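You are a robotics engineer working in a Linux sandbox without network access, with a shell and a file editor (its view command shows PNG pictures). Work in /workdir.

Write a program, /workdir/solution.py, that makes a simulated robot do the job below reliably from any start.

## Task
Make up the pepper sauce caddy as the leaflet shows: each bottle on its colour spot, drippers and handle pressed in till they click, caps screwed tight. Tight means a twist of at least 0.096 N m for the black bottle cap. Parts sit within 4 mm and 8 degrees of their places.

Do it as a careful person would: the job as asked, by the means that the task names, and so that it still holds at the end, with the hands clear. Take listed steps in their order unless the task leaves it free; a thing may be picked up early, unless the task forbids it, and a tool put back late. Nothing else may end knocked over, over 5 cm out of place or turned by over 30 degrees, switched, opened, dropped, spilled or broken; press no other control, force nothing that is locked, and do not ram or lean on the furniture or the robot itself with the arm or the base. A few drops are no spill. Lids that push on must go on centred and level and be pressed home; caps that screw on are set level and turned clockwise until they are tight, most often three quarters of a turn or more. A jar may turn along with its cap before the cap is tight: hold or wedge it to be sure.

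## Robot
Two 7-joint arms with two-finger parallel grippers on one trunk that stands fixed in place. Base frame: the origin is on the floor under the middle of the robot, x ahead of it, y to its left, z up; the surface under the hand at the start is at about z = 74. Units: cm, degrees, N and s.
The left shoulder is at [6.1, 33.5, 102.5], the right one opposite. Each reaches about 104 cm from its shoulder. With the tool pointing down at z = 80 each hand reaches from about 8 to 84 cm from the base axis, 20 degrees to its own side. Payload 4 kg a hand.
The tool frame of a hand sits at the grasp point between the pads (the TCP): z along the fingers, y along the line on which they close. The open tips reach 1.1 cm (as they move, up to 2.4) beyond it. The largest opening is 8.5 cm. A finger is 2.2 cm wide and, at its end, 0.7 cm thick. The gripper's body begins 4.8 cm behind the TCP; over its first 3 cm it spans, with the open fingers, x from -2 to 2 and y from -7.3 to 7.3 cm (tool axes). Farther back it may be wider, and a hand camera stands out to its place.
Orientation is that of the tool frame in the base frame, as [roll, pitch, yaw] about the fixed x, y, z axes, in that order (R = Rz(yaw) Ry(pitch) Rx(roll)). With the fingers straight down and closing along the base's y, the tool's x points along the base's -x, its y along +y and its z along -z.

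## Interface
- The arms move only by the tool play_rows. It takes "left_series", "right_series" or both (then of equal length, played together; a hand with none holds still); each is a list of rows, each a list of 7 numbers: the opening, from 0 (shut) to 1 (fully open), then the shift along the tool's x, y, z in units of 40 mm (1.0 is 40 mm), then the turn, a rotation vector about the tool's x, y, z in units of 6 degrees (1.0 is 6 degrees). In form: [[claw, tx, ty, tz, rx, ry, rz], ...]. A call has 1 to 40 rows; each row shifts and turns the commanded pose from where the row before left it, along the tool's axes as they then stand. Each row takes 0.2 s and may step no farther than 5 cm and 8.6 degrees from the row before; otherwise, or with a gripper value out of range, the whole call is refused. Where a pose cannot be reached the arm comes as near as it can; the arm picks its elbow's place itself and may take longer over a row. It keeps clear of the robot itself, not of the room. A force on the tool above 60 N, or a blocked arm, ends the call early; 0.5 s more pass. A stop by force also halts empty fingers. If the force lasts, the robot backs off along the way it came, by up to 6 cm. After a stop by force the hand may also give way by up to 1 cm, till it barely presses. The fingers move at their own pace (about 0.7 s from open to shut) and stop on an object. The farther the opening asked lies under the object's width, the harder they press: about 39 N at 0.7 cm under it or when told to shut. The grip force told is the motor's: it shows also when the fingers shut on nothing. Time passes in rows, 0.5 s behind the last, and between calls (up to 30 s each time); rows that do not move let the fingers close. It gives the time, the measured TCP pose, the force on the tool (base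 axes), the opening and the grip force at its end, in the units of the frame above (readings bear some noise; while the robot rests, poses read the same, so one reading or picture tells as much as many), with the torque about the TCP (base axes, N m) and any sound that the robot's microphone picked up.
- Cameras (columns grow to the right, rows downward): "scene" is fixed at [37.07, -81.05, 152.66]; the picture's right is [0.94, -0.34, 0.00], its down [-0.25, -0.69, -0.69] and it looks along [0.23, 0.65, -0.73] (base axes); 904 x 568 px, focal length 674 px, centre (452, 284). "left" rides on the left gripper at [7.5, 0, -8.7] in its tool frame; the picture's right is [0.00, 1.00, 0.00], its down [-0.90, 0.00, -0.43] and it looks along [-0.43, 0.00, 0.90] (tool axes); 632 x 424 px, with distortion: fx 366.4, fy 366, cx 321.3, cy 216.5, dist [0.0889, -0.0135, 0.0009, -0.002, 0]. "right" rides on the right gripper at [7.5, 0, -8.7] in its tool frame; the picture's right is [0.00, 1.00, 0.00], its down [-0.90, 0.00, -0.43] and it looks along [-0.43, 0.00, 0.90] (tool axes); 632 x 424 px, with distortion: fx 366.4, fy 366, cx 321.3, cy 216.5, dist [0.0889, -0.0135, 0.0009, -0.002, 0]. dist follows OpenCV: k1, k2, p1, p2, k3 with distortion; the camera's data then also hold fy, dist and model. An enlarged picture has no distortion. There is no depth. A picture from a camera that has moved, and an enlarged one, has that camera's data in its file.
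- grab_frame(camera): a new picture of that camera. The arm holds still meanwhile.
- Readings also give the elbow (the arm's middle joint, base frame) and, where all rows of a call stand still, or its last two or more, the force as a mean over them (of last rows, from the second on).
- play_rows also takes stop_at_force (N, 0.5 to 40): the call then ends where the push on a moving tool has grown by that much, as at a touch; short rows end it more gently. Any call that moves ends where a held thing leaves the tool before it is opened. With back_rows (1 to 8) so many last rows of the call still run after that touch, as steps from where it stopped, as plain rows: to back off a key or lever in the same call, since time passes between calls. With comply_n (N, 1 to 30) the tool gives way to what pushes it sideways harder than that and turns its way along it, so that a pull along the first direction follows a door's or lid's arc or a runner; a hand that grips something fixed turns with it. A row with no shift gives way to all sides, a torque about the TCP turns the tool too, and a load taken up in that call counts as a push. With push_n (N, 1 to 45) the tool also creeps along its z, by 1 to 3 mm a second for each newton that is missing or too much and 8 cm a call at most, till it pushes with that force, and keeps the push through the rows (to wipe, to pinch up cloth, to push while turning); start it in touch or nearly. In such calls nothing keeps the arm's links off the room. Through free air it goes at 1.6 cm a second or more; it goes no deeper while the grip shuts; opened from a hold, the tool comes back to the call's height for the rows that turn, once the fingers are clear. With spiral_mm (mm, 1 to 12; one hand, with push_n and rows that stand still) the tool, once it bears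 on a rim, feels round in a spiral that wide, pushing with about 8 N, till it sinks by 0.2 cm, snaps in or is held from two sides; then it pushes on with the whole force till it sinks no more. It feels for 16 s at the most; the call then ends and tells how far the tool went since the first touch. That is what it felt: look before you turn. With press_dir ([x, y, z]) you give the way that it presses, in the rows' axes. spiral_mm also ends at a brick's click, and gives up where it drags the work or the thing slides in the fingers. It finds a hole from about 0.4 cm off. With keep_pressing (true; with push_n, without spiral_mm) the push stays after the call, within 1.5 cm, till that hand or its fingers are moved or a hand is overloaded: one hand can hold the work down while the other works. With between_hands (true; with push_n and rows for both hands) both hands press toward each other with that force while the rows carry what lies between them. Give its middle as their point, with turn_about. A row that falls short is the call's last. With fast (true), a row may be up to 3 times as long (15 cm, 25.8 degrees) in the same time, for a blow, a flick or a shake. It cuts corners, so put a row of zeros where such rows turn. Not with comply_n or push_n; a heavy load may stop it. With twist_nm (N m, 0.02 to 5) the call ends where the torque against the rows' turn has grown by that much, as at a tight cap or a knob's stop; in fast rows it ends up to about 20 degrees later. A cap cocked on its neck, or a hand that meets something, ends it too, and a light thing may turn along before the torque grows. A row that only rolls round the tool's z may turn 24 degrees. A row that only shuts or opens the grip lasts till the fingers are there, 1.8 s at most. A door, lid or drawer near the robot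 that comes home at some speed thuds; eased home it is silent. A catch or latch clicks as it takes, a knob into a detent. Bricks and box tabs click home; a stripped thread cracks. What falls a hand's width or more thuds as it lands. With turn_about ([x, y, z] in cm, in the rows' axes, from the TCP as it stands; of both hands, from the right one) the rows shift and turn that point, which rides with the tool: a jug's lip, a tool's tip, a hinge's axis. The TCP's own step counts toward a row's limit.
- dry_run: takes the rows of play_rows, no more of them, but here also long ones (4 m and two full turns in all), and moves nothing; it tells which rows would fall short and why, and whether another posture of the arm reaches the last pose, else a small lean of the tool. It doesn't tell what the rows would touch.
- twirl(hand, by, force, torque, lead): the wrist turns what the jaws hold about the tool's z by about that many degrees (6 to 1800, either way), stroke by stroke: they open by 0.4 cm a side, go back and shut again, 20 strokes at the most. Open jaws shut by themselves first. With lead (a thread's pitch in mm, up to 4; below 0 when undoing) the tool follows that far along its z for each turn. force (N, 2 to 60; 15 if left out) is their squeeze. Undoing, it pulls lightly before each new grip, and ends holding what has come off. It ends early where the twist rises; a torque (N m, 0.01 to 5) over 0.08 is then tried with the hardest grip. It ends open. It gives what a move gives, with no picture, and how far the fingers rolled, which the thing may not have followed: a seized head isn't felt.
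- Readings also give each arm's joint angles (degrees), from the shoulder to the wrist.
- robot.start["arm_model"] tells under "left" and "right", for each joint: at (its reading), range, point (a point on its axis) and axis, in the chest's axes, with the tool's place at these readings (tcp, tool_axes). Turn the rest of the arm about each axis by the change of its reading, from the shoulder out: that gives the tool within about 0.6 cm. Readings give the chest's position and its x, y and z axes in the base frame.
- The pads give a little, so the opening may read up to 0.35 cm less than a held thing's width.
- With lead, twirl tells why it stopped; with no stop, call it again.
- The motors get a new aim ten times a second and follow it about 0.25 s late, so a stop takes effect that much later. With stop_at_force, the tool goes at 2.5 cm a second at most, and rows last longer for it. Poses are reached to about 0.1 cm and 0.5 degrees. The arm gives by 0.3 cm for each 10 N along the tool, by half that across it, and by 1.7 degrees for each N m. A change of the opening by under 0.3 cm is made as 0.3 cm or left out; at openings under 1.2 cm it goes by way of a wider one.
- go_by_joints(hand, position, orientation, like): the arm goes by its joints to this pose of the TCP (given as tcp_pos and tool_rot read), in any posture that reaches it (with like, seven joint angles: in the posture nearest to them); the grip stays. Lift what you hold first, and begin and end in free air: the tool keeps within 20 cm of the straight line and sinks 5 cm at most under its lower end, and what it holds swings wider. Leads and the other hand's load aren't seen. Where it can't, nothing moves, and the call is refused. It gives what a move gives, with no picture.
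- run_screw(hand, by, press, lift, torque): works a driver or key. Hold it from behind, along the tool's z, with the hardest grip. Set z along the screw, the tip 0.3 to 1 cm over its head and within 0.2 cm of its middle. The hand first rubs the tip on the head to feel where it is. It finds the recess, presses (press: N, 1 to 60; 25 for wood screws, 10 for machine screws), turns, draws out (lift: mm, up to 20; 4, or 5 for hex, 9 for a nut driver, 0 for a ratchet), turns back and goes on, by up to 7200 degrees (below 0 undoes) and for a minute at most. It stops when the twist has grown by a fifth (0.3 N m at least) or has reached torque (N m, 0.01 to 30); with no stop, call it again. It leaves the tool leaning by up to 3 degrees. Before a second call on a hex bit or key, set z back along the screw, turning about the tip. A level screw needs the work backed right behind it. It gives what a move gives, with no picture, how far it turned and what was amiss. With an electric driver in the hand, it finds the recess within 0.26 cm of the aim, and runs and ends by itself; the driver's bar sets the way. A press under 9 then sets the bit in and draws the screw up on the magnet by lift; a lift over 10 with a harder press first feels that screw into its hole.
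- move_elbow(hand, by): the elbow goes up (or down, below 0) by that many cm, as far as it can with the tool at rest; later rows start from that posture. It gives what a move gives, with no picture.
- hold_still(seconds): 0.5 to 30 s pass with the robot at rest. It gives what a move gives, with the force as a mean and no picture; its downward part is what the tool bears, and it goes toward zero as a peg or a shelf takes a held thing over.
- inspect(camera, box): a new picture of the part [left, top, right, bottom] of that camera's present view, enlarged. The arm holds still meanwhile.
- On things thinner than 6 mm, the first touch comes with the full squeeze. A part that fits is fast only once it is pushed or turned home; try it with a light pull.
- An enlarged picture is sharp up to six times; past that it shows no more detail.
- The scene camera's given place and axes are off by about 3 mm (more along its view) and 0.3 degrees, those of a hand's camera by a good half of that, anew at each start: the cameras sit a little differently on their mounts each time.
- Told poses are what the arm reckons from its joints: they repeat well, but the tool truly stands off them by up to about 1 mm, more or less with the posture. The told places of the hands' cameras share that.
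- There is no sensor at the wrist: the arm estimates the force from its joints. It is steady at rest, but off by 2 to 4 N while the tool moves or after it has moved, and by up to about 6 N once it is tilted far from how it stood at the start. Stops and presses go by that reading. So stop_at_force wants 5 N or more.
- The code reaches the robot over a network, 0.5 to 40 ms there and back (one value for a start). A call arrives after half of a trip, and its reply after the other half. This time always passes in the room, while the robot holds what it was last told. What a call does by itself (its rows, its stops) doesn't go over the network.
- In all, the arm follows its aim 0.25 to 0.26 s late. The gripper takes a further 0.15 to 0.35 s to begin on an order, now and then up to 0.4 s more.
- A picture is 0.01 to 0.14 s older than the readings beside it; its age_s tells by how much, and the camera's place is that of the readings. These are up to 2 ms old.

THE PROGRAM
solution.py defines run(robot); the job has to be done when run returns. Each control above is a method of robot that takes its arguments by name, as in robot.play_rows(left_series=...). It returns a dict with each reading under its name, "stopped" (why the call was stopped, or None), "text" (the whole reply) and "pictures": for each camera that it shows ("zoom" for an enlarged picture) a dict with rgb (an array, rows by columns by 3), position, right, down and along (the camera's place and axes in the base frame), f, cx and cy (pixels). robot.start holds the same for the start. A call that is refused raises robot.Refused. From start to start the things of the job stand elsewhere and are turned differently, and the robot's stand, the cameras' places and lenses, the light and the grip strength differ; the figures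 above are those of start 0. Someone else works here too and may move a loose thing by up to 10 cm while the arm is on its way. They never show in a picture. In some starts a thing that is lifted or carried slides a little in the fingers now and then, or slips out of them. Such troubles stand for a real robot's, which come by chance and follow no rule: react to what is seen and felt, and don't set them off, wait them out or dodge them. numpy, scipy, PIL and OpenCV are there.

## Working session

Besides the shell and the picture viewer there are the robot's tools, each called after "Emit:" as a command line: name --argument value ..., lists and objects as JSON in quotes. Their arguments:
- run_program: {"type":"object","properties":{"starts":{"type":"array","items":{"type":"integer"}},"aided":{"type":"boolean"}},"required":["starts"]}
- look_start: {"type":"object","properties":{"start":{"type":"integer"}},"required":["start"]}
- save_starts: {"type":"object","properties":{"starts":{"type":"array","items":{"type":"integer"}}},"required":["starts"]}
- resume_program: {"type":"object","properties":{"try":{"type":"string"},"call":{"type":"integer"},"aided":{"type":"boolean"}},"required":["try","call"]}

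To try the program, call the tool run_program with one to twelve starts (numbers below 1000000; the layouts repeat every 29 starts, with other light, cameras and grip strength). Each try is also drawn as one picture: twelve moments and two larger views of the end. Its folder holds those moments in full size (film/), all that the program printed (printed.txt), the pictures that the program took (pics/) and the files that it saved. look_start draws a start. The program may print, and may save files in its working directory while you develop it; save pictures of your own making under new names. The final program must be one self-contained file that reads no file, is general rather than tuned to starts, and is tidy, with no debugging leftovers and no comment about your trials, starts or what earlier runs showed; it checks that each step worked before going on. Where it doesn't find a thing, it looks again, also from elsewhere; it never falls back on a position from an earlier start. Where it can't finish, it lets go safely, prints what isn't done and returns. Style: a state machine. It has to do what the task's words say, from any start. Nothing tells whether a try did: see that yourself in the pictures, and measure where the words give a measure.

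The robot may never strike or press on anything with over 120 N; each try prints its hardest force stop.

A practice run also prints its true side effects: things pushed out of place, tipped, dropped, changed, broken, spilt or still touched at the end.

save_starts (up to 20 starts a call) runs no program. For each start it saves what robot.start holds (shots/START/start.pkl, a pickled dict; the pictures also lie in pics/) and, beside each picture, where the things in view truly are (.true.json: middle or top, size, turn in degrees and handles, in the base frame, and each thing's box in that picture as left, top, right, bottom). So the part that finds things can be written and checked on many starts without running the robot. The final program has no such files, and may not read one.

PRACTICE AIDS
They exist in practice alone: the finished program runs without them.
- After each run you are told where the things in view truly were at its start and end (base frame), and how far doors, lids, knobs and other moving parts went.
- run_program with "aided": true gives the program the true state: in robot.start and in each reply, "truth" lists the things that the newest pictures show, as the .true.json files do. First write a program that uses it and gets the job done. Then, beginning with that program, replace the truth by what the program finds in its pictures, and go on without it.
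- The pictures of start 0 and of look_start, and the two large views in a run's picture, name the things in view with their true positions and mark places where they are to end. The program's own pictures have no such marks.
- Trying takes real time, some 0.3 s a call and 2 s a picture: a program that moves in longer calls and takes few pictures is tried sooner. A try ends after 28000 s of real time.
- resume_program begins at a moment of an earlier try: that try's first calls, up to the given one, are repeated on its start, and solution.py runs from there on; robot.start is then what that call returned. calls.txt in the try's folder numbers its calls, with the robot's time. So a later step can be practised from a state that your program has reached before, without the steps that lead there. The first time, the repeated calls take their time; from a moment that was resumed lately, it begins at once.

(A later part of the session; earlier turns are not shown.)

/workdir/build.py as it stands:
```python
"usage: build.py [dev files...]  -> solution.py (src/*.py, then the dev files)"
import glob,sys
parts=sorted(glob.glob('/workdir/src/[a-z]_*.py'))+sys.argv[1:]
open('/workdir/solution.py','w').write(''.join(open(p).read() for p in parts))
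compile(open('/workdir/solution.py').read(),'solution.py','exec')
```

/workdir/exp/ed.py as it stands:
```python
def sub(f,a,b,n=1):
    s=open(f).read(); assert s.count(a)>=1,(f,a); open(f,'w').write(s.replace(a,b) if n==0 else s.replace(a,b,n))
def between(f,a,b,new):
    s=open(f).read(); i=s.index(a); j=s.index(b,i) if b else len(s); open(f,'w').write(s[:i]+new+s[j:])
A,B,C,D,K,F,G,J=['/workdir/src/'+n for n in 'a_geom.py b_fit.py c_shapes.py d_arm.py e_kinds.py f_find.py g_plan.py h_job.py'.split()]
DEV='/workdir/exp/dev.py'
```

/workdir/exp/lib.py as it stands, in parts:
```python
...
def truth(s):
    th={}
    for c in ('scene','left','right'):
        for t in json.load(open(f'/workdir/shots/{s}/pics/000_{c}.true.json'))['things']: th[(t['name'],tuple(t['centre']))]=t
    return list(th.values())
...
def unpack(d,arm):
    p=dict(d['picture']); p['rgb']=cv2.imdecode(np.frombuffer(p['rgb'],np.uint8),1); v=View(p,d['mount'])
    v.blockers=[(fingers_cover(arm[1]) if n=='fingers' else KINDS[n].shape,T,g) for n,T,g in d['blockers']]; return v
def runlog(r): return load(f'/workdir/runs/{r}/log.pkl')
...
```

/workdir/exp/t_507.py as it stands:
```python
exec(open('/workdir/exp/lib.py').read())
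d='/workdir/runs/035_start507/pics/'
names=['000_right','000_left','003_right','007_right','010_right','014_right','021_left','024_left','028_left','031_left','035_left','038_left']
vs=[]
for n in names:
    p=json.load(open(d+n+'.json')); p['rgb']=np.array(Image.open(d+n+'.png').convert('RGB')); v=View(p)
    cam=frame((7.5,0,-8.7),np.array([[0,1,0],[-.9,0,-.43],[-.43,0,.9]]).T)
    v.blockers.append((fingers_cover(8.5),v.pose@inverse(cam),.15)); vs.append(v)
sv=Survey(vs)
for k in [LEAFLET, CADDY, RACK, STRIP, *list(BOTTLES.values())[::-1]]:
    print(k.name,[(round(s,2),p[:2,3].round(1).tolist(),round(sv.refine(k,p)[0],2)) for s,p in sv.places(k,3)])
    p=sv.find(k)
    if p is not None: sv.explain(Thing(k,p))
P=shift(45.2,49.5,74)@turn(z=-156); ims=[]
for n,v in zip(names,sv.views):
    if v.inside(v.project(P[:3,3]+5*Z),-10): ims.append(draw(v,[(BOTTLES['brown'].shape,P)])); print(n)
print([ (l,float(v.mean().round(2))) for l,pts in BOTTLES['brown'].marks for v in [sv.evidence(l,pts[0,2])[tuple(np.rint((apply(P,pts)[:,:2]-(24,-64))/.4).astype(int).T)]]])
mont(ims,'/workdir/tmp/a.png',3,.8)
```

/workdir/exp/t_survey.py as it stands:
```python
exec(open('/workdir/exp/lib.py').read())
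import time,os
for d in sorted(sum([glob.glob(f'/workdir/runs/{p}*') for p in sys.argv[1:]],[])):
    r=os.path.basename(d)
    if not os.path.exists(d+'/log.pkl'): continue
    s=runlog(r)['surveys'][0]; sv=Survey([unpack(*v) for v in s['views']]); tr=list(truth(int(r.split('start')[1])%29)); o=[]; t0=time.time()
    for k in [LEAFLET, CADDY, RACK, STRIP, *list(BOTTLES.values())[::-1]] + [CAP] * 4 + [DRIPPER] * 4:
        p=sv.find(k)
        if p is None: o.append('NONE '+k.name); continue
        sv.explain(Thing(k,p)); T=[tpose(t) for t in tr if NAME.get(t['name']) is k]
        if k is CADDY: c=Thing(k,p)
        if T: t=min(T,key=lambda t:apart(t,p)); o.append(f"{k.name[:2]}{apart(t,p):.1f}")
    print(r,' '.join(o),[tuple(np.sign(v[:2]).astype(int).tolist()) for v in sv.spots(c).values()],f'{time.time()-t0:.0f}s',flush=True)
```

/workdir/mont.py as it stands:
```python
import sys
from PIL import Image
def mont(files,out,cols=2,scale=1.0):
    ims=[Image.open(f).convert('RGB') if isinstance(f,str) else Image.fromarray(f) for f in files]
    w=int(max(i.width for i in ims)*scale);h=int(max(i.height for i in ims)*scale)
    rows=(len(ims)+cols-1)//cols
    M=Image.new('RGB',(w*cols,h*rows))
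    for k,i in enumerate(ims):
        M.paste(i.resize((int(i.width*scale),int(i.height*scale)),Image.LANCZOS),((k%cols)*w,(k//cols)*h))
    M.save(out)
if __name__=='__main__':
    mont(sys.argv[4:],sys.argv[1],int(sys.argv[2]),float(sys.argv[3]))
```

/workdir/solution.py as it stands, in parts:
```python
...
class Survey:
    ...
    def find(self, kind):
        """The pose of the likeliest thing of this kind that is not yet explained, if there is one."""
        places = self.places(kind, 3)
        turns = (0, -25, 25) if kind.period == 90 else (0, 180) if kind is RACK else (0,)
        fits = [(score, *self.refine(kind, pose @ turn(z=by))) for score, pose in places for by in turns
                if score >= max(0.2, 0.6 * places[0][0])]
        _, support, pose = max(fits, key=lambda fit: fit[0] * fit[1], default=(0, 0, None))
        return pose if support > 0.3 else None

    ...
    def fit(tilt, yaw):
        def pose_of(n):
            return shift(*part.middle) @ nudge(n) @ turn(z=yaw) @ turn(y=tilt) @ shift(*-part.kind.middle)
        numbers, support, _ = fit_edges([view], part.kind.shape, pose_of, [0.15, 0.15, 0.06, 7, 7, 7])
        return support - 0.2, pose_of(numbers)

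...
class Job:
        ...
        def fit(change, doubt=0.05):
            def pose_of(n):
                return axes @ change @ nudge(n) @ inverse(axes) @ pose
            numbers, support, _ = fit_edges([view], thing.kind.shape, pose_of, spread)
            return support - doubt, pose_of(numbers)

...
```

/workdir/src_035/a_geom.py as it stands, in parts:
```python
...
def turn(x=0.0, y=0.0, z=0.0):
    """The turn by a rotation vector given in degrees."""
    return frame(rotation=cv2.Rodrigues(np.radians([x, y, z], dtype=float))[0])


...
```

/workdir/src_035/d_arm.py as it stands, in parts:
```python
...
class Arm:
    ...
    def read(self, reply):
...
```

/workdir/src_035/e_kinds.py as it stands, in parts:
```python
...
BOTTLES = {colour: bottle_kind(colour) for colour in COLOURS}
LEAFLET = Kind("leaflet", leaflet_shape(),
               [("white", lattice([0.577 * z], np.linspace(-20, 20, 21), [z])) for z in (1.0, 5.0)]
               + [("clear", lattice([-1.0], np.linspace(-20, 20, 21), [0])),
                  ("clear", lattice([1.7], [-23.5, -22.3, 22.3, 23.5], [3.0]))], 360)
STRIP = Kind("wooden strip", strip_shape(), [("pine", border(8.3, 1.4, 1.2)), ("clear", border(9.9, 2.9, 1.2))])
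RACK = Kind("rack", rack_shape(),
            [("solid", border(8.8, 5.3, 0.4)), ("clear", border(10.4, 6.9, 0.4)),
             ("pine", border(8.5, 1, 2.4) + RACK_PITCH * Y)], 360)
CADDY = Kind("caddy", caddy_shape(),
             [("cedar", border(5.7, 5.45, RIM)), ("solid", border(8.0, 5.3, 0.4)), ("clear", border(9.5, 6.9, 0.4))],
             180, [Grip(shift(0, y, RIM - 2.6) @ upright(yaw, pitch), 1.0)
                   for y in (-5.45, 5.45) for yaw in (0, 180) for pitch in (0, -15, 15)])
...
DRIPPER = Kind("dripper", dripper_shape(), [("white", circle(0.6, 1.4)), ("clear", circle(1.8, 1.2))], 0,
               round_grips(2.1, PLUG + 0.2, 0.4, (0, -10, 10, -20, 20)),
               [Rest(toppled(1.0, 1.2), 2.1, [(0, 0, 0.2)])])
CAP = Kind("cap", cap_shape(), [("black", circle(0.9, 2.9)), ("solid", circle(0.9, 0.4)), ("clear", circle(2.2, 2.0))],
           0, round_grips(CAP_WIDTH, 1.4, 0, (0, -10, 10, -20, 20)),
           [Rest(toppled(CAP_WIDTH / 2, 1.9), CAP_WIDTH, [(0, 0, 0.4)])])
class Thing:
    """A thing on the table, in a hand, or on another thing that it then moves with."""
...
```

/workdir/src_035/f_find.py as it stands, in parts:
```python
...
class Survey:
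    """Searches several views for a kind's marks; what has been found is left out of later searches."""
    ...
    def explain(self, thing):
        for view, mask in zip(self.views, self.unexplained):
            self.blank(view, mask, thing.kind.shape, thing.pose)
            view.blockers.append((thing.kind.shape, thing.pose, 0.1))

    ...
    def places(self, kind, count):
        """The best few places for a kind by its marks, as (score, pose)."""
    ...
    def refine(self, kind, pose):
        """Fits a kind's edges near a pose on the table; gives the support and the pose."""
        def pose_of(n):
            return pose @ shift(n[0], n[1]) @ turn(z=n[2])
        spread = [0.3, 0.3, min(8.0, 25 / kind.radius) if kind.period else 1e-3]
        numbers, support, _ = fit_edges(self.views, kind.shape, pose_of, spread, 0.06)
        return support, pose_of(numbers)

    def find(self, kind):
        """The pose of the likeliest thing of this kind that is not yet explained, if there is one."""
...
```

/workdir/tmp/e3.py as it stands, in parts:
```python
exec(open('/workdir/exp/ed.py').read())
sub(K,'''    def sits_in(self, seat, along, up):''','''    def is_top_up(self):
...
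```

View /workdir/tmp/a.png

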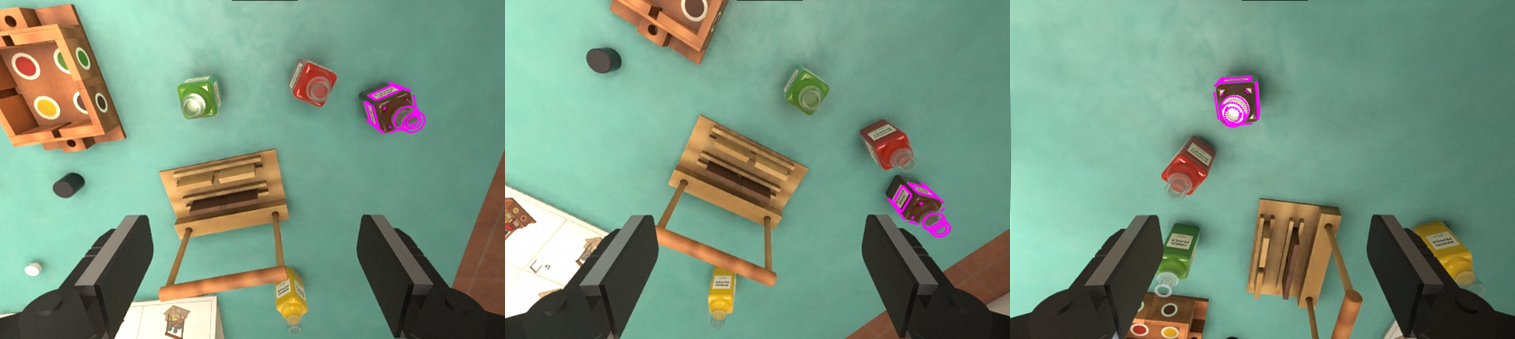

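```bash
cd /workdir; cat > exp/t_marg.py <<'E'
exec(open('/workdir/exp/lib.py').read())
import os
from multiprocessing import Pool
ORDER=[LEAFLET, CADDY, RACK, STRIP, *list(BOTTLES.values())[::-1]] + [CAP] * 4 + [DRIPPER] * 4
def cands(sv,kind):
    turns = (0, -25, 25) if kind.period == 90 else (0, 180) if kind is RACK else (0,)
    return [(s,*max((sv.refine(kind,p@turn(z=by)) for by in turns),key=lambda x:x[0])) for s,p in sv.places(kind,3)]
def job(d):
    r=os.path.basename(d); s=runlog(r)['surveys'][0]; sv=Survey([unpack(*v) for v in s['views']]); out=[]
    for i,k in enumerate(ORDER):
        c=cands(sv,k); b=max(c,key=lambda x:x[0]*x[1]); out.append((r,k.name,1,b[0],b[1]))
        sv.explain(Thing(k,b[2]))
        if i>=4 and (i==15 or ORDER[i+1] is not k):
            out+=[(r,k.name,0,x[0],x[1]) for x in cands(sv,k)]
    return out
if __name__=='__main__':
    with Pool(2) as p: R=sum(p.map(job,[d for pre in sys.argv[1:] for d in sorted(glob.glob(f'/workdir/runs/{pre}*'))]),[])
    pickle.dump(R,open('/workdir/tmp/marg.pkl','wb'))
    for k in dict.fromkeys(k.name for k in ORDER):
        t=np.array([r[3:] for r in R if r[1]==k and r[2]]); f=np.array([r[3:] for r in R if r[1]==k and not r[2]]).reshape(-1,2)
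        print(k,'true low',t[np.argsort(t[:,0])[:4]].round(2).tolist(),'min sup',t[:,1].min().round(2),'| false top',f[np.argsort(-f.prod(1))[:4]].round(2).tolist())
E
time timeout 570 python3 exp/t_marg.py 032_ 034_
```

```text
leaflet true low [[0.44, 0.62], [0.48, 0.78], [0.48, 0.6], [0.49, 0.71]] min sup 0.55 | false top []
caddy true low [[0.75, 0.44], [0.8, 0.65], [0.83, 0.65], [0.83, 0.7]] min sup 0.44 | false top []
rack true low [[0.59, 0.57], [0.62, 0.53], [0.64, 0.51], [0.64, 0.6]] min sup 0.42 | false top []
wooden strip true low [[0.79, 0.44], [0.89, 0.75], [0.89, 0.7], [0.9, 0.71]] min sup 0.44 | false top []
red bottle true low [[0.47, 0.53], [0.52, 0.49], [0.52, 0.6], [0.53, 0.53]] min sup 0.44 | false top [[0.05, 0.61], [0.05, 0.55], [0.05, 0.52], [0.04, 0.56]]
yellow bottle true low [[0.45, 0.54], [0.46, 0.56], [0.52, 0.44], [0.53, 0.55]] min sup 0.42 | false top [[0.01, 0.51], [0.01, 0.33], [0.01, 0.19], [0.01, 0.19]]
green bottle true low [[0.37, 0.51], [0.42, 0.53], [0.46, 0.46], [0.48, 0.42]] min sup 0.42 | false top [[0.01, 0.16], [0.01, 0.16], [0.01, 0.14], [0.0, 0.25]]
brown bottle true low [[0.31, 0.54], [0.33, 0.63], [0.33, 0.54], [0.35, 0.49]] min sup 0.42 | false top [[0.22, 0.23], [0.17, 0.22], [0.19, 0.19], [0.18, 0.2]]
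cap true low [[0.55, 0.62], [0.56, 0.6], [0.59, 0.58], [0.64, 0.53]] min sup 0.44 | false top [[0.32, 0.25], [0.31, 0.18], [0.24, 0.2], [0.2, 0.23]]
dripper true low [[0.84, 0.7], [0.86, 0.6], [0.88, 0.5], [0.89, 0.66]] min sup 0.44 | false top [[0.28, 0.32], [0.23, 0.38], [0.24, 0.28], [0.22, 0.26]]
real	7m43.281s
user	15m6.951s
sys	0m1.011s
```

```bash
cd /workdir; python3 - <<'E'
exec(open('exp/ed.py').read())
sub(F,'''                if score >= max(0.2, 0.6 * places[0][0])]
        _, support, pose = max(fits, key=lambda fit: fit[0] * fit[1], default=(0, 0, None))
        return pose if support > 0.3 else None''','''                if score >= max(0.1, 0.6 * places[0][0])]
        score, support, pose = max(fits, key=lambda fit: fit[0] * fit[1], default=(0, 0, None))
        return pose if support > 0.3 and score * support > 0.06 else None''')
E
sed -i 's/^    if p is not None: sv.explain(Thing(k,p))/    print("  ->",None if p is None else p[:2,3].round(1))\n    if p is not None: sv.explain(Thing(k,p))/' exp/t_507.py; python3 exp/t_507.py | grep -A1 bottle; (timeout 400 python3 exp/t_fall2.py 021:7,8,13,14,17,22,26 027:2 028:3,4 > tmp/f.txt 2>&1 &); timeout 400 python3 exp/t_survey.py 034_start41; sleep 30; cat tmp/f.txt; python3 build.py; awk 'length>120' solution.py | wc -l; diff solution.py tmp/final_v2.py; cp solution.py tmp/final_v3.py; md5sum solution.py
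```

```text
red bottle [(0.29, [42.0, 39.6], 0.5), (0.01, [41.6, 36.4], 0.2), (0.01, [45.2, 49.2], 0.51)]
  -> [42.  39.2]
yellow bottle [(0.47, [79.2, 38.4], 0.55), (0.04, [76.4, 36.8], 0.29), (0.01, [77.6, 41.2], 0.14)]
  -> [79.3 38.7]
green bottle [(0.25, [44.0, 25.2], 0.47), (0.01, [43.6, 28.4], 0.27), (0.0, [40.8, 25.6], 0.15)]
  -> [43.8 25.3]
brown bottle [(0.18, [45.2, 49.6], 0.51), (0.16, [55.2, -61.6], 0.2), (0.13, [58.8, -61.6], 0.17)]
  -> [45.2 49.3]
034_start410 ca0.0 ra0.2 re0.2 ye0.2 gr0.1 br0.1 ca0.1 ca0.1 ca0.2 ca0.1 dr0.1 dr0.2 dr0.2 dr0.3 [(-1, -1), (1, -1), (-1, 1), (1, 1)] 13s
034_start411 ca0.2 ra0.2 re0.2 ye0.2 gr0.1 br0.2 ca0.2 ca0.1 ca0.2 ca0.1 dr0.2 dr0.2 dr0.2 dr0.1 [(-1, -1), (1, -1), (-1, 1), (1, 1)] 19s
034_start412 ca0.1 ra0.2 re0.1 ye0.1 gr0.2 br0.2 ca0.1 ca0.2 ca0.2 ca0.1 dr0.3 dr0.2 dr0.1 dr0.2 [(-1, -1), (1, -1), (-1, 1), (1, 1)] 20s
034_start413 ca0.0 ra0.1 re0.1 ye0.2 gr0.1 br0.2 ca0.2 ca0.2 ca0.2 ca0.1 dr0.2 dr0.1 dr0.0 dr0.0 [(-1, -1), (1, -1), (-1, 1), (1, 1)] 18s
034_start414 ca0.2 ra0.2 re0.1 ye0.1 gr0.2 br0.1 ca0.1 ca0.2 ca0.2 ca0.1 dr0.1 dr0.1 dr0.0 dr0.1 [(-1, -1), (1, -1), (-1, 1), (1, 1)] 16s
034_start415 ca0.1 ra0.1 re0.1 ye0.3 gr0.3 br0.1 ca0.0 ca0.1 ca0.1 ca0.1 dr0.1 dr0.1 dr0.1 dr0.1 [(1, 1), (-1, 1), (1, -1), (-1, -1)] 17s
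034_start416 ca0.1 ra0.2 re0.1 ye0.2 gr0.2 br0.1 ca0.2 ca0.1 ca0.1 ca0.2 dr0.1 dr0.1 dr0.2 dr0.1 [(-1, -1), (1, -1), (-1, 1), (1, 1)] 16s
034_start417 ca0.0 ra0.1 wo0.1 re0.1 ye0.1 gr0.1 br0.2 ca0.1 ca0.2 ca0.2 ca0.1 dr0.2 dr32.7 dr0.1 dr0.2 [(-1, -1), (1, -1), (-1, 1), (1, 1)] 18s
021_start67 7 green bottle 21s tilt 90 -> 0.07 t91 first [(0.14, 0.2)] right 0.22 wrong 0.15
021_start67 8 green bottle 24s tilt 0 -> 0.13 t0 first [(0.26, 0.1)] right 0.27 wrong 0.00
021_start68 13 green bottle 22s tilt 90 -> 0.12 t90 first [(0.21, 0.1)] right 0.21 wrong 0.14
021_start68 14 yellow bottle 25s tilt 90 -> 0.10 t90 first [(0.22, 0.1)] right 0.22 wrong 0.16
021_start69 17 brown bottle 23s tilt 90 -> 0.12 t89 first [(0.19, 0.1)] right 0.19 wrong 0.13
021_start69 22 yellow bottle 25s tilt 90 -> 0.16 t90 first [(0.16, 0.1)] right 0.16 wrong 0.13
021_start70 26 brown bottle 19s tilt 0 -> 0.02 t0 first [(0.26, 0.0)] right 0.27 wrong 0.00
0
1052,1054c1052,1054
<                 if score >= max(0.1, 0.6 * places[0][0])]
<         score, support, pose = max(fits, key=lambda fit: fit[0] * fit[1], default=(0, 0, None))
<         return pose if support > 0.3 and score * support > 0.06 else None
---
>                 if score >= max(0.2, 0.6 * places[0][0])]
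>         _, support, pose = max(fits, key=lambda fit: fit[0] * fit[1], default=(0, 0, None))
>         return pose if support > 0.3 else None
82c0c5cbb56cb0cb53f4466a635d7567  solution.py
```

```bash
cd /workdir; cat tmp/f.txt | tail -3; python3 - <<'E'
exec(open('/workdir/exp/lib.py').read())
print('listed in shots/11:',[np.round(t['centre'][:2],1).tolist() for t in truth(11) if 'white' in t['name']])
s=runlog('034_start417')['surveys'][0]; sv=Survey([unpack(*v) for v in s['views']])
for k in [LEAFLET, CADDY, RACK, STRIP, *list(BOTTLES.values())[::-1]] + [CAP] * 4 + [DRIPPER] * 4:
    p=sv.find(k); sv.explain(Thing(k,p))
    if k is DRIPPER: print('found',p[:2,3].round(1))
E
```

```text
021_start69 22 yellow bottle 25s tilt 90 -> 0.16 t90 first [(0.16, 0.1)] right 0.16 wrong 0.13
021_start70 26 brown bottle 19s tilt 0 -> 0.02 t0 first [(0.26, 0.0)] right 0.27 wrong 0.00
027_start203 2 yellow bottle 19s tilt 0 -> 0.08 t0 first [(0.26, 0.1)] right 0.28 wrong 0.00
listed in shots/11: [[50.0, 8.3], [67.7, -9.1], [47.1, -17.6]]
found [ 47.1 -17.4]
found [ 67.8 -42.9]
found [50.1  8.3]
found [67.8 -9. ]
```

Emit:
run_program --starts '[600,601,602,603,604,605,606,607,608,609,610,611]'

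```text
start 600: the program ran to its end; ended at 922 s after 476 calls; force stops 0; side effects: none; picture: runs/036_start600/film.png
truly, at the start (base frame, cm): gift caddy middle [72.3, -6.9, 76.6], turned -70.0 degrees; long pale divider middle [65.5, 20.8, 76.6], turned -90.0 degrees; short dark divider middle [70.0, 20.8, 76.6], turned -90.0 degrees; red sauce bottle middle [87.7, 7.0, 79.6], turned 3.0 degrees; yellow sauce bottle middle [48.0, 7.0, 79.6], turned -109.0 degrees; green sauce bottle middle [43.7, 17.1, 79.6], turned -108.0 degrees; brown sauce bottle middle [58.6, -3.6, 79.6], turned -123.0 degrees; white dripper middle [41.2, -24.2, 75.0], turned -27.0 degrees; black bottle cap middle [72.5, -35.6, 75.6], turned -73.0 degrees; white dripper middle [58.8, -27.3, 75.0], turned -36.0 degrees; black bottle cap middle [56.0, -41.0, 75.6], turned 122.0 degrees; white dripper middle [49.3, -41.0, 75.0], turned 46.0 degrees; black bottle cap middle [55.5, -16.3, 75.6], turned 148.0 degrees; white dripper middle [45.2, -9.7, 75.0], turned -94.0 degrees; black bottle cap middle [50.8, -35.8, 75.6], turned -176.0 degrees; caddy handle middle [74.5, 20.9, 82.3], turned -90.0 degrees
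truly, at the end (base frame, cm): gift caddy middle [35.5, 4.0, 76.6], turned -74.0 degrees; long pale divider middle [35.6, 4.0, 77.0], turned -74.0 degrees; short dark divider middle [35.5, 3.9, 77.0], turned 16.0 degrees; red sauce bottle middle [32.3, 5.7, 80.4], turned 14.0 degrees; yellow sauce bottle middle [33.7, 0.7, 80.4], turned -165.0 degrees; green sauce bottle middle [37.3, 7.2, 80.4], turned -164.0 degrees; brown sauce bottle middle [38.8, 2.0, 80.4], turned -166.0 degrees; black bottle cap middle [32.3, 5.7, 86.0], turned -15.0 degrees; black bottle cap middle [33.7, 0.7, 86.0], turned 167.0 degrees; black bottle cap middle [38.8, 2.0, 86.0], turned 146.0 degrees; black bottle cap middle [37.3, 7.2, 86.0], turned -115.0 degrees; caddy handle middle [35.5, 4.0, 82.8], turned 106.0 degrees; dripper rack middle [65.0, -37.0, 74.6], turned -90.0 degrees

start 601: the program ran to its end; ended at 890 s after 459 calls; force stops 0; side effects: none; picture: runs/036_start601/film.png
truly, at the start (base frame, cm): gift caddy middle [48.9, 21.7, 76.6], turned 127.0 degrees; long pale divider middle [62.5, 27.0, 76.6], turned -90.0 degrees; short dark divider middle [67.0, 27.0, 76.6], turned -90.0 degrees; red sauce bottle middle [84.9, 21.0, 79.6], turned 43.0 degrees; yellow sauce bottle middle [51.6, 37.7, 79.6], turned -113.0 degrees; green sauce bottle middle [65.7, 9.1, 79.6], turned -178.0 degrees; brown sauce bottle middle [46.0, 48.6, 79.6], turned 123.0 degrees; white dripper middle [53.3, -14.6, 75.0], turned -92.0 degrees; black bottle cap middle [56.6, -7.8, 75.6], turned 74.0 degrees; white dripper middle [44.3, -35.2, 75.0], turned 139.0 degrees; black bottle cap middle [71.3, 3.4, 75.6], turned 155.0 degrees; white dripper middle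 [47.1, -1.3, 75.0], turned 174.0 degrees; black bottle cap middle [54.1, -35.6, 75.6], turned 106.0 degrees; white dripper middle [40.0, -21.4, 75.0], turned 1.0 degrees; black bottle cap middle [67.7, -27.7, 75.6], turned -59.0 degrees; caddy handle middle [71.5, 27.0, 82.3], turned -90.0 degrees
truly, at the end (base frame, cm): gift caddy middle [41.5, 10.3, 76.6], turned 106.0 degrees; long pale divider middle [41.4, 10.3, 77.0], turned -74.0 degrees; short dark divider middle [41.4, 10.4, 77.0], turned 16.0 degrees; red sauce bottle middle [44.8, 8.6, 80.4], turned -75.0 degrees; yellow sauce bottle middle [43.2, 13.6, 80.4], turned -165.0 degrees; green sauce bottle middle [39.7, 7.1, 80.4], turned -165.0 degrees; brown sauce bottle middle [38.2, 12.1, 80.4], turned 15.0 degrees; black bottle cap middle [38.2, 12.1, 86.0], turned 75.0 degrees; black bottle cap middle [44.8, 8.6, 86.0], turned -175.0 degrees; black bottle cap middle [43.2, 13.6, 86.0], turned 165.0 degrees; black bottle cap middle [39.7, 7.1, 86.0], turned -40.0 degrees; caddy handle middle [41.5, 10.3, 82.8], turned 106.0 degrees

start 602: the program ran to its end; ended at 1016 s after 515 calls; force stops 0; side effects: none; picture: runs/036_start602/film.png
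truly, at the start (base frame, cm): gift caddy middle [47.1, -5.3, 76.6], turned 7.0 degrees; long pale divider middle [62.5, 27.6, 76.6], turned -92.0 degrees; short dark divider middle [67.0, 27.5, 76.6], turned -92.0 degrees; red sauce bottle middle [54.5, 29.2, 79.6], turned 108.0 degrees; yellow sauce bottle middle [53.5, 38.4, 79.6], turned -34.0 degrees; green sauce bottle middle [63.5, 13.0, 79.6], turned -2.0 degrees; brown sauce bottle middle [32.6, 9.0, 79.6], turned -122.0 degrees; white dripper middle [71.3, 11.8, 75.0], turned -11.0 degrees; black bottle cap middle [41.4, 5.1, 75.6], turned 178.0 degrees; white dripper middle [34.9, -10.0, 75.0], turned 164.0 degrees; black bottle cap middle [42.1, -30.5, 75.6], turned 128.0 degrees; white dripper middle [65.1, -12.7, 75.0], turned 33.0 degrees; black bottle cap middle [51.3, -25.6, 75.6], turned 101.0 degrees; white dripper middle [68.7, 2.0, 75.0], turned 12.0 degrees; black bottle cap middle [59.6, -40.5, 75.6], turned 122.0 degrees; caddy handle middle [71.5, 27.3, 82.3], turned -92.0 degrees
truly, at the end (base frame, cm): gift caddy middle [46.9, -5.8, 76.6], turned 1.0 degrees; long pale divider middle [46.9, -5.7, 77.0], turned -179.0 degrees; short dark divider middle [46.9, -5.8, 77.0], turned -89.0 degrees; red sauce bottle middle [44.3, -8.4, 80.4], turned 89.0 degrees; yellow sauce bottle middle [49.5, -8.3, 80.4], turned -91.0 degrees; green sauce bottle middle [44.3, -3.2, 80.4], turned 0.0 degrees; brown sauce bottle middle [49.4, -3.1, 80.4], turned -90.0 degrees; black bottle cap middle [49.4, -3.1, 86.0], turned 163.0 degrees; black bottle cap middle [44.3, -8.4, 86.0], turned 157.0 degrees; white dripper middle [44.3, -8.4, 86.2], turned 55.0 degrees; black bottle cap middle [44.3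, -3.2, 86.0], turned 116.0 degrees; black bottle cap middle [49.5, -8.3, 86.0], turned 166.0 degrees; caddy handle middle [46.9, -5.8, 82.8], turned -180.0 degrees
Trouble: the dripper slipped out of the fingers
Trouble: the left arm fell short by 4.9 cm and 55 degrees

start 603: the program ran to its end; ended at 952 s after 465 calls; force stops 0; side effects: none; picture: runs/036_start603/film.png
truly, at the start (base frame, cm): gift caddy middle [69.0, -17.7, 76.6], turned 174.0 degrees; long pale divider middle [60.9, 18.1, 76.6], turned -93.0 degrees; short dark divider middle [65.4, 17.9, 76.6], turned -93.0 degrees; red sauce bottle middle [72.7, -5.4, 79.6], turned -159.0 degrees; yellow sauce bottle middle [56.6, 0.7, 79.6], turned -70.0 degrees; green sauce bottle middle [80.5, 16.5, 79.6], turned 138.0 degrees; brown sauce bottle middle [48.7, 7.1, 79.6], turned -74.0 degrees; white dripper middle [72.3, -29.3, 75.0], turned -115.0 degrees; black bottle cap middle [50.5, -32.9, 75.6], turned -164.0 degrees; white dripper middle [51.2, -48.6, 75.0], turned -70.0 degrees; black bottle cap middle [43.1, -12.3, 75.6], turned -8.0 degrees; white dripper middle [55.7, -11.5, 75.0], turned -169.0 degrees; black bottle cap middle [36.7, -41.4, 75.6], turned 147.0 degrees; white dripper middle [43.5, -38.0, 75.0], turned 30.0 degrees; black bottle cap middle [37.0, -35.5, 75.6], turned -150.0 degrees; caddy handle middle [69.9, 17.7, 82.3], turned -93.0 degrees
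truly, at the end (base frame, cm): gift caddy middle [37.8, -2.1, 76.6], turned 171.0 degrees; long pale divider middle [37.7, -2.1, 77.0], turned 171.0 degrees; short dark divider middle [37.7, -2.1, 77.0], turned -99.0 degrees; red sauce bottle middle [40.7, 0.2, 80.4], turned 169.0 degrees; yellow sauce bottle middle [35.5, 0.9, 80.4], turned -100.0 degrees; green sauce bottle middle [40.0, -5.1, 80.4], turned -10.0 degrees; brown sauce bottle middle [34.8, -4.2, 80.4], turned -99.0 degrees; black bottle cap middle [40.0, -5.1, 86.0], turned -148.0 degrees; black bottle cap middle [34.8, -4.2, 86.0], turned -45.0 degrees; black bottle cap middle [35.5, 0.9, 86.0], turned -132.0 degrees; black bottle cap middle [40.7, 0.2, 86.0], turned -101.0 degrees; caddy handle middle [37.8, -2.1, 82.8], turned -9.0 degrees; dripper rack middle [60.0, -37.0, 74.6], turned -90.0 degrees

start 604: the program ran to its end; ended at 964 s after 486 calls; force stops 0; side effects: none; picture: runs/036_start604/film.png
truly, at the start (base frame, cm): gift caddy middle [65.5, -11.6, 76.6], turned 102.0 degrees; long pale divider middle [68.1, 17.9, 76.6], turned -82.0 degrees; short dark divider middle [72.6, 18.5, 76.6], turned -82.0 degrees; red sauce bottle middle [38.2, -2.8, 79.6], turned -123.0 degrees; yellow sauce bottle middle [52.0, 33.5, 79.6], turned 118.0 degrees; green sauce bottle middle [50.9, -19.2, 79.6], turned -169.0 degrees; brown sauce bottle middle [56.7, 6.0, 79.6], turned -119.0 degrees; white dripper middle [45.6, -3.7, 75.0], turned -125.0 degrees; black bottle cap middle [55.3, -56.7, 75.6], turned -170.0 degrees; white dripper middle [67.6, -40.7, 75.0], turned -145.0 degrees; black bottle cap middle [75.0, -50.1, 75.6], turned -90.0 degrees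; white dripper middle [51.6, -1.0, 75.0], turned 134.0 degrees; black bottle cap middle [42.1, -27.6, 75.6], turned 153.0 degrees; white dripper middle [65.8, -27.8, 75.0], turned 44.0 degrees; black bottle cap middle [51.4, -26.7, 75.6], turned -70.0 degrees; caddy handle middle [77.0, 19.1, 82.3], turned -82.0 degrees
truly, at the end (base frame, cm): gift caddy middle [42.1, 9.6, 76.6], turned 170.0 degrees; long pale divider middle [42.0, 9.5, 77.0], turned -10.0 degrees; short dark divider middle [42.0, 9.6, 77.0], turned -100.0 degrees; red sauce bottle middle [45.0, 11.8, 80.4], turned -102.0 degrees; yellow sauce bottle middle [39.9, 12.5, 80.4], turned 79.0 degrees; green sauce bottle middle [44.3, 6.5, 80.4], turned -101.0 degrees; brown sauce bottle middle [38.9, 7.5, 80.4], turned -100.0 degrees; black bottle cap middle [44.3, 6.5, 86.0], turned -86.0 degrees; black bottle cap middle [45.0, 11.8, 86.0], turned -57.0 degrees; black bottle cap middle [39.9, 12.5, 86.0], turned -164.0 degrees; black bottle cap middle [38.9, 7.5, 86.0], turned -65.0 degrees; caddy handle middle [42.1, 9.6, 82.8], turned -10.0 degrees; dripper rack middle [60.0, -37.0, 74.6], turned -90.0 degrees
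Trouble: the fingers closed to 1.3 cm on the dripper

start 605: the program ran to its end; ended at 993 s after 505 calls; force stops 0; side effects: none; picture: runs/036_start605/film.png
truly, at the start (base frame, cm): gift caddy middle [61.5, -2.7, 76.6], turned 88.0 degrees; long pale divider middle [67.2, 26.8, 76.6], turned -99.0 degrees; short dark divider middle [71.7, 26.0, 76.6], turned -99.0 degrees; red sauce bottle middle [50.6, 10.4, 79.6], turned 87.0 degrees; yellow sauce bottle middle [54.7, 29.4, 79.6], turned 81.0 degrees; green sauce bottle middle [86.1, 33.5, 79.6], turned 97.0 degrees; brown sauce bottle middle [70.0, 42.9, 79.6], turned -79.0 degrees; white dripper middle [74.8, -9.2, 75.0], turned -85.0 degrees; black bottle cap middle [48.6, -0.7, 75.6], turned -30.0 degrees; white dripper middle [50.4, -10.6, 75.0], turned 4.0 degrees; black bottle cap middle [58.5, -25.3, 75.6], turned -166.0 degrees; white dripper middle [79.5, -12.7, 75.0], turned -172.0 degrees; black bottle cap middle [58.0, -36.2, 75.6], turned -63.0 degrees; white dripper middle [52.8, -15.3, 75.0], turned 133.0 degrees; black bottle cap middle [41.1, -0.3, 75.6], turned -48.0 degrees; caddy handle middle [76.1, 25.3, 82.3], turned -99.0 degrees
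truly, at the end (base frame, cm): gift caddy middle [36.5, -14.2, 76.6], turned 31.0 degrees; long pale divider middle [36.5, -14.1, 77.0], turned -150.0 degrees; short dark divider middle [36.6, -14.1, 77.0], turned -59.0 degrees; red sauce bottle middle [35.6, -17.8, 80.4], turned 29.0 degrees; yellow sauce bottle middle [40.3, -15.0, 80.4], turned 29.0 degrees; green sauce bottle middle [32.9, -13.3, 80.4], turned -60.0 degrees; brown sauce bottle middle [37.5, -10.6, 80.4], turned -150.0 degrees; black bottle cap middle [32.9, -13.3, 86.0], turned -29.0 degrees; black bottle cap middle [40.3, -15.0, 86.0], turned -167.0 degrees; black bottle cap middle [35.6, -17.8, 86.0], turned -51.0 degrees; black bottle cap middle [37.5, -10.6, 86.0], turned -78.0 degrees; caddy handle middle [36.5, -14.2, 82.8], turned -149.0 degrees
Trouble: the dripper slipped out of the fingers

start 606: the program ran to its end; ended at 911 s after 456 calls; force stops 0; side effects: none; picture: runs/036_start606/film.png
truly, at the start (base frame, cm): gift caddy middle [39.1, 1.9, 76.6], turned -58.0 degrees; long pale divider middle [61.2, 38.6, 76.6], turned -104.0 degrees; short dark divider middle [65.6, 37.5, 76.6], turned -104.0 degrees; red sauce bottle middle [66.9, 21.3, 79.6], turned 175.0 degrees; yellow sauce bottle middle [55.3, 12.4, 79.6], turned 110.0 degrees; green sauce bottle middle [74.0, 13.6, 79.6], turned -45.0 degrees; brown sauce bottle middle [43.9, 46.3, 79.6], turned 141.0 degrees; white dripper middle [64.2, -7.9, 75.0], turned -143.0 degrees; black bottle cap middle [46.7, -20.3, 75.6], turned -128.0 degrees; white dripper middle [66.1, 10.5, 75.0], turned 22.0 degrees; black bottle cap middle [50.7, -27.7, 75.6], turned -129.0 degrees; white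 dripper middle [75.5, 5.5, 75.0], turned -19.0 degrees; black bottle cap middle [40.6, -32.6, 75.6], turned -96.0 degrees; white dripper middle [68.0, -19.2, 75.0], turned 7.0 degrees; black bottle cap middle [59.4, 0.5, 75.6], turned 146.0 degrees; caddy handle middle [69.9, 36.4, 82.3], turned -104.0 degrees
truly, at the end (base frame, cm): gift caddy middle [39.0, 2.2, 76.6], turned -73.0 degrees; long pale divider middle [39.1, 2.3, 77.0], turned 107.0 degrees; short dark divider middle [39.0, 2.2, 77.0], turned -163.0 degrees; red sauce bottle middle [35.6, 3.9, 80.4], turned 106.0 degrees; yellow sauce bottle middle [37.3, -1.1, 80.4], turned 105.0 degrees; green sauce bottle middle [40.7, 5.5, 80.4], turned -74.0 degrees; brown sauce bottle middle [42.4, 0.4, 80.4], turned 105.0 degrees; black bottle cap middle [37.3, -1.1, 86.0], turned -112.0 degrees; white dripper middle [42.4, 0.4, 86.2], turned -24.0 degrees; black bottle cap middle [40.7, 5.5, 86.0], turned -99.0 degrees; black bottle cap middle [35.6, 3.9, 86.0], turned -38.0 degrees; black bottle cap middle [42.4, 0.4, 86.0], turned 147.0 degrees; caddy handle middle [39.0, 2.2, 82.8], turned 107.0 degrees
Trouble: the fingers closed to 1.4 cm on the dripper

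start 607: the program ran to its end; ended at 929 s after 478 calls; force stops 0; side effects: none; picture: runs/036_start607/film.png
truly, at the start (base frame, cm): gift caddy middle [48.3, 17.7, 76.6], turned -110.0 degrees; long pale divider middle [62.7, 38.3, 76.6], turned -98.0 degrees; short dark divider middle [67.2, 37.7, 76.6], turned -98.0 degrees; red sauce bottle middle [49.4, 37.4, 79.6], turned -5.0 degrees; yellow sauce bottle middle [84.2, 37.3, 79.6], turned -113.0 degrees; green sauce bottle middle [53.2, -3.9, 79.6], turned 154.0 degrees; brown sauce bottle middle [67.9, 57.3, 79.6], turned -85.0 degrees; white dripper middle [50.9, -19.2, 75.0], turned -126.0 degrees; black bottle cap middle [65.0, 9.2, 75.6], turned 177.0 degrees; white dripper middle [40.3, 2.3, 75.0], turned -155.0 degrees; black bottle cap middle [67.8, -33.4, 75.6], turned -124.0 degrees; white dripper middle [45.1, -11.0, 75.0], turned -57.0 degrees; black bottle cap middle [68.2, 3.9, 75.6], turned 57.0 degrees; white dripper middle [67.6, -10.8, 75.0], turned -2.0 degrees; black bottle cap middle [43.3, -22.9, 75.6], turned 148.0 degrees; caddy handle middle [71.6, 37.0, 82.3], turned -98.0 degrees
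truly, at the end (base frame, cm): gift caddy middle [42.9, 11.7, 76.6], turned 164.0 degrees; long pale divider middle [42.9, 11.6, 77.0], turned 164.0 degrees; short dark divider middle [42.8, 11.7, 77.0], turned 74.0 degrees; red sauce bottle middle [46.1, 13.5, 80.4], turned -18.0 degrees; yellow sauce bottle middle [41.0, 14.9, 80.4], turned 162.0 degrees; green sauce bottle middle [44.7, 8.4, 80.4], turned 163.0 degrees; brown sauce bottle middle [39.6, 9.9, 80.4], turned -108.0 degrees; black bottle cap middle [44.7, 8.4, 86.0], turned 159.0 degrees; white dripper middle [39.6, 9.9, 86.2], turned -173.0 degrees; black bottle cap middle [39.6, 9.9, 86.0], turned -78.0 degrees; black bottle cap middle [46.1, 13.5, 86.0], turned 54.0 degrees; black bottle cap middle [41.0, 14.9, 86.0], turned 161.0 degrees; caddy handle middle [42.9, 11.7, 82.8], turned 164.0 degrees

start 608: the program ran to its end; ended at 875 s after 440 calls; force stops 0; side effects: none; picture: runs/036_start608/film.png
truly, at the start (base frame, cm): gift caddy middle [52.9, 8.3, 76.6], turned -103.0 degrees; long pale divider middle [75.3, 28.1, 76.6], turned -76.0 degrees; short dark divider middle [79.7, 29.2, 76.6], turned -76.0 degrees; red sauce bottle middle [58.4, 35.1, 79.6], turned -127.0 degrees; yellow sauce bottle middle [66.4, 22.2, 79.6], turned -41.0 degrees; green sauce bottle middle [38.6, 47.2, 79.6], turned 3.0 degrees; brown sauce bottle middle [46.2, 30.5, 79.6], turned -9.0 degrees; white dripper middle [45.2, -8.1, 75.0], turned 28.0 degrees; black bottle cap middle [54.3, -8.3, 75.6], turned 106.0 degrees; white dripper middle [47.7, -31.5, 75.0], turned 21.0 degrees; black bottle cap middle [53.4, -22.9, 75.6], turned 16.0 degrees; white dripper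 middle [34.7, -4.3, 75.0], turned -156.0 degrees; black bottle cap middle [39.6, -31.5, 75.6], turned -124.0 degrees; white dripper middle [73.3, -0.8, 75.0], turned 109.0 degrees; black bottle cap middle [47.4, -23.3, 75.6], turned -82.0 degrees; caddy handle middle [84.1, 30.3, 82.3], turned -76.0 degrees
truly, at the end (base frame, cm): gift caddy middle [52.7, 8.1, 76.6], turned -112.0 degrees; long pale divider middle [52.8, 8.1, 77.0], turned -112.0 degrees; short dark divider middle [52.7, 8.0, 77.0], turned -22.0 degrees; red sauce bottle middle [51.2, 11.5, 80.4], turned 156.0 degrees; yellow sauce bottle middle [49.4, 6.6, 80.4], turned -22.0 degrees; green sauce bottle middle [56.1, 9.6, 80.4], turned -23.0 degrees; brown sauce bottle middle [54.3, 4.7, 80.4], turned -21.0 degrees; black bottle cap middle [54.3, 4.7, 86.0], turned 113.0 degrees; black bottle cap middle [56.1, 9.6, 86.0], turned 69.0 degrees; black bottle cap middle [51.2, 11.5, 86.0], turned 157.0 degrees; black bottle cap middle [49.4, 6.6, 86.0], turned -58.0 degrees; caddy handle middle [52.7, 8.1, 82.8], turned -111.0 degrees

start 609: the program ran to its end; ended at 944 s after 476 calls; force stops 0; side effects: none; picture: runs/036_start609/film.png
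truly, at the start (base frame, cm): gift caddy middle [51.1, -21.5, 76.6], turned -168.0 degrees; long pale divider middle [73.3, 18.0, 76.6], turned -86.0 degrees; short dark divider middle [77.8, 18.3, 76.6], turned -86.0 degrees; red sauce bottle middle [52.6, 28.5, 79.6], turned -19.0 degrees; yellow sauce bottle middle [60.7, 28.6, 79.6], turned 17.0 degrees; green sauce bottle middle [58.2, 16.8, 79.6], turned -74.0 degrees; brown sauce bottle middle [63.6, -2.3, 79.6], turned 6.0 degrees; white dripper middle [79.2, -44.6, 75.0], turned 40.0 degrees; black bottle cap middle [74.2, -26.8, 75.6], turned 90.0 degrees; white dripper middle [65.8, -20.3, 75.0], turned -119.0 degrees; black bottle cap middle [58.2, -40.7, 75.6], turned 31.0 degrees; white dripper middle [76.8, -21.2, 75.0], turned -129.0 degrees; black bottle cap middle [58.8, -47.2, 75.6], turned -39.0 degrees; white dripper middle [59.1, -35.4, 75.0], turned -75.0 degrees; black bottle cap middle [71.0, -12.3, 75.6], turned 70.0 degrees; caddy handle middle [82.3, 18.6, 82.3], turned -86.0 degrees
truly, at the end (base frame, cm): gift caddy middle [42.0, -9.5, 76.6], turned 164.0 degrees; long pale divider middle [41.9, -9.5, 77.0], turned 164.0 degrees; short dark divider middle [41.9, -9.5, 77.0], turned -106.0 degrees; red sauce bottle middle [45.2, -7.6, 80.4], turned -108.0 degrees; yellow sauce bottle middle [40.2, -6.3, 80.4], turned -17.0 degrees; green sauce bottle middle [43.8, -12.8, 80.4], turned -108.0 degrees; brown sauce bottle middle [38.7, -11.3, 80.4], turned -17.0 degrees; black bottle cap middle [40.2, -6.3, 86.0], turned 148.0 degrees; black bottle cap middle [43.8, -12.8, 86.0], turned 46.0 degrees; black bottle cap middle [45.2, -7.6, 86.0], turned 4.0 degrees; black bottle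 cap middle [38.7, -11.3, 86.0], turned 52.0 degrees; caddy handle middle [42.0, -9.5, 82.8], turned 163.0 degrees; dripper rack middle [65.0, -37.0, 74.6], turned -90.0 degrees
Trouble: the fingers closed to 1.3 cm on the dripper

start 610: the program ran to its end; ended at 967 s after 489 calls; force stops 0; side effects: none; picture: runs/036_start610/film.png
truly, at the start (base frame, cm): gift caddy middle [53.3, -12.7, 76.6], turned 180.0 degrees; long pale divider middle [63.3, 13.5, 76.6], turned -89.0 degrees; short dark divider middle [67.8, 13.6, 76.6], turned -89.0 degrees; red sauce bottle middle [54.7, 35.0, 79.6], turned -77.0 degrees; yellow sauce bottle middle [80.3, 8.3, 79.6], turned -142.0 degrees; green sauce bottle middle [78.3, 0.8, 79.6], turned -85.0 degrees; brown sauce bottle middle [53.6, 5.6, 79.6], turned -116.0 degrees; white dripper middle [60.2, -52.0, 75.0], turned 72.0 degrees; black bottle cap middle [77.3, -18.3, 75.6], turned 11.0 degrees; white dripper middle [72.2, -17.0, 75.0], turned 42.0 degrees; black bottle cap middle [54.7, -27.3, 75.6], turned 143.0 degrees; white dripper middle [84.7, -42.4, 75.0], turned -61.0 degrees; black bottle cap middle [67.5, -3.0, 75.6], turned 103.0 degrees; white dripper middle [72.0, -51.5, 75.0], turned -124.0 degrees; black bottle cap middle [78.4, -27.6, 75.6], turned 154.0 degrees; caddy handle middle [72.3, 13.7, 82.3], turned -89.0 degrees
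truly, at the end (base frame, cm): gift caddy middle [45.7, -6.0, 76.6], turned 169.0 degrees; long pale divider middle [45.7, -6.1, 77.0], turned 169.0 degrees; short dark divider middle [45.7, -6.0, 77.0], turned -101.0 degrees; red sauce bottle middle [48.8, -3.9, 80.4], turned -103.0 degrees; yellow sauce bottle middle [43.5, -3.0, 80.4], turned 78.0 degrees; green sauce bottle middle [47.8, -9.2, 80.4], turned 168.0 degrees; brown sauce bottle middle [42.6, -8.1, 80.4], turned -103.0 degrees; black bottle cap middle [43.5, -3.0, 86.0], turned 25.0 degrees; black bottle cap middle [42.6, -8.1, 86.0], turned 160.0 degrees; black bottle cap middle [47.8, -9.2, 86.0], turned 106.0 degrees; black bottle cap middle [48.8, -3.9, 86.0], turned 140.0 degrees; caddy handle middle [45.7, -6.0, 82.8], turned 169.0 degrees
Trouble: the dripper slipped out of the fingers

start 611: the program ran to its end; ended at 961 s after 503 calls; force stops 0; side effects: none; picture: runs/036_start611/film.png
truly, at the start (base frame, cm): gift caddy middle [64.3, -8.7, 76.6], turned 179.0 degrees; long pale divider middle [63.3, 26.6, 76.6], turned -96.0 degrees; short dark divider middle [67.8, 26.2, 76.6], turned -96.0 degrees; red sauce bottle middle [69.5, 9.0, 79.6], turned -96.0 degrees; yellow sauce bottle middle [44.7, 8.3, 79.6], turned 136.0 degrees; green sauce bottle middle [54.7, 7.7, 79.6], turned 13.0 degrees; brown sauce bottle middle [55.7, 44.5, 79.6], turned -106.0 degrees; white dripper middle [69.9, 2.7, 75.0], turned 97.0 degrees; black bottle cap middle [58.3, -41.5, 75.6], turned -154.0 degrees; white dripper middle [38.4, -39.2, 75.0], turned 157.0 degrees; black bottle cap middle [52.6, 0.9, 75.6], turned -80.0 degrees; white dripper middle [77.0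, -44.6, 75.0], turned 66.0 degrees; black bottle cap middle [54.0, -27.9, 75.6], turned -65.0 degrees; white dripper middle [51.9, -18.8, 75.0], turned -136.0 degrees; black bottle cap middle [46.5, -20.6, 75.6], turned 157.0 degrees; caddy handle middle [72.3, 25.7, 82.3], turned -96.0 degrees
truly, at the end (base frame, cm): gift caddy middle [43.7, -5.2, 76.6], turned 133.0 degrees; long pale divider middle [43.6, -5.3, 77.0], turned -47.0 degrees; short dark divider middle [43.6, -5.2, 77.0], turned -137.0 degrees; red sauce bottle middle [47.4, -5.4, 80.4], turned -139.0 degrees; yellow sauce bottle middle [43.7, -1.6, 80.4], turned 131.0 degrees; green sauce bottle middle [43.5, -8.9, 80.4], turned -47.0 degrees; brown sauce bottle middle [39.9, -5.1, 80.4], turned -138.0 degrees; black bottle cap middle [47.4, -5.4, 86.0], turned -135.0 degrees; black bottle cap middle [43.8, -1.5, 86.0], turned -93.0 degrees; black bottle cap middle [39.9, -5.1, 86.0], turned -54.0 degrees; black bottle cap middle [43.5, -8.9, 86.0], turned 154.0 degrees; caddy handle middle [43.7, -5.2, 82.8], turned -47.0 degrees
Trouble: the fingers closed to 1.3 cm on the dripper
```

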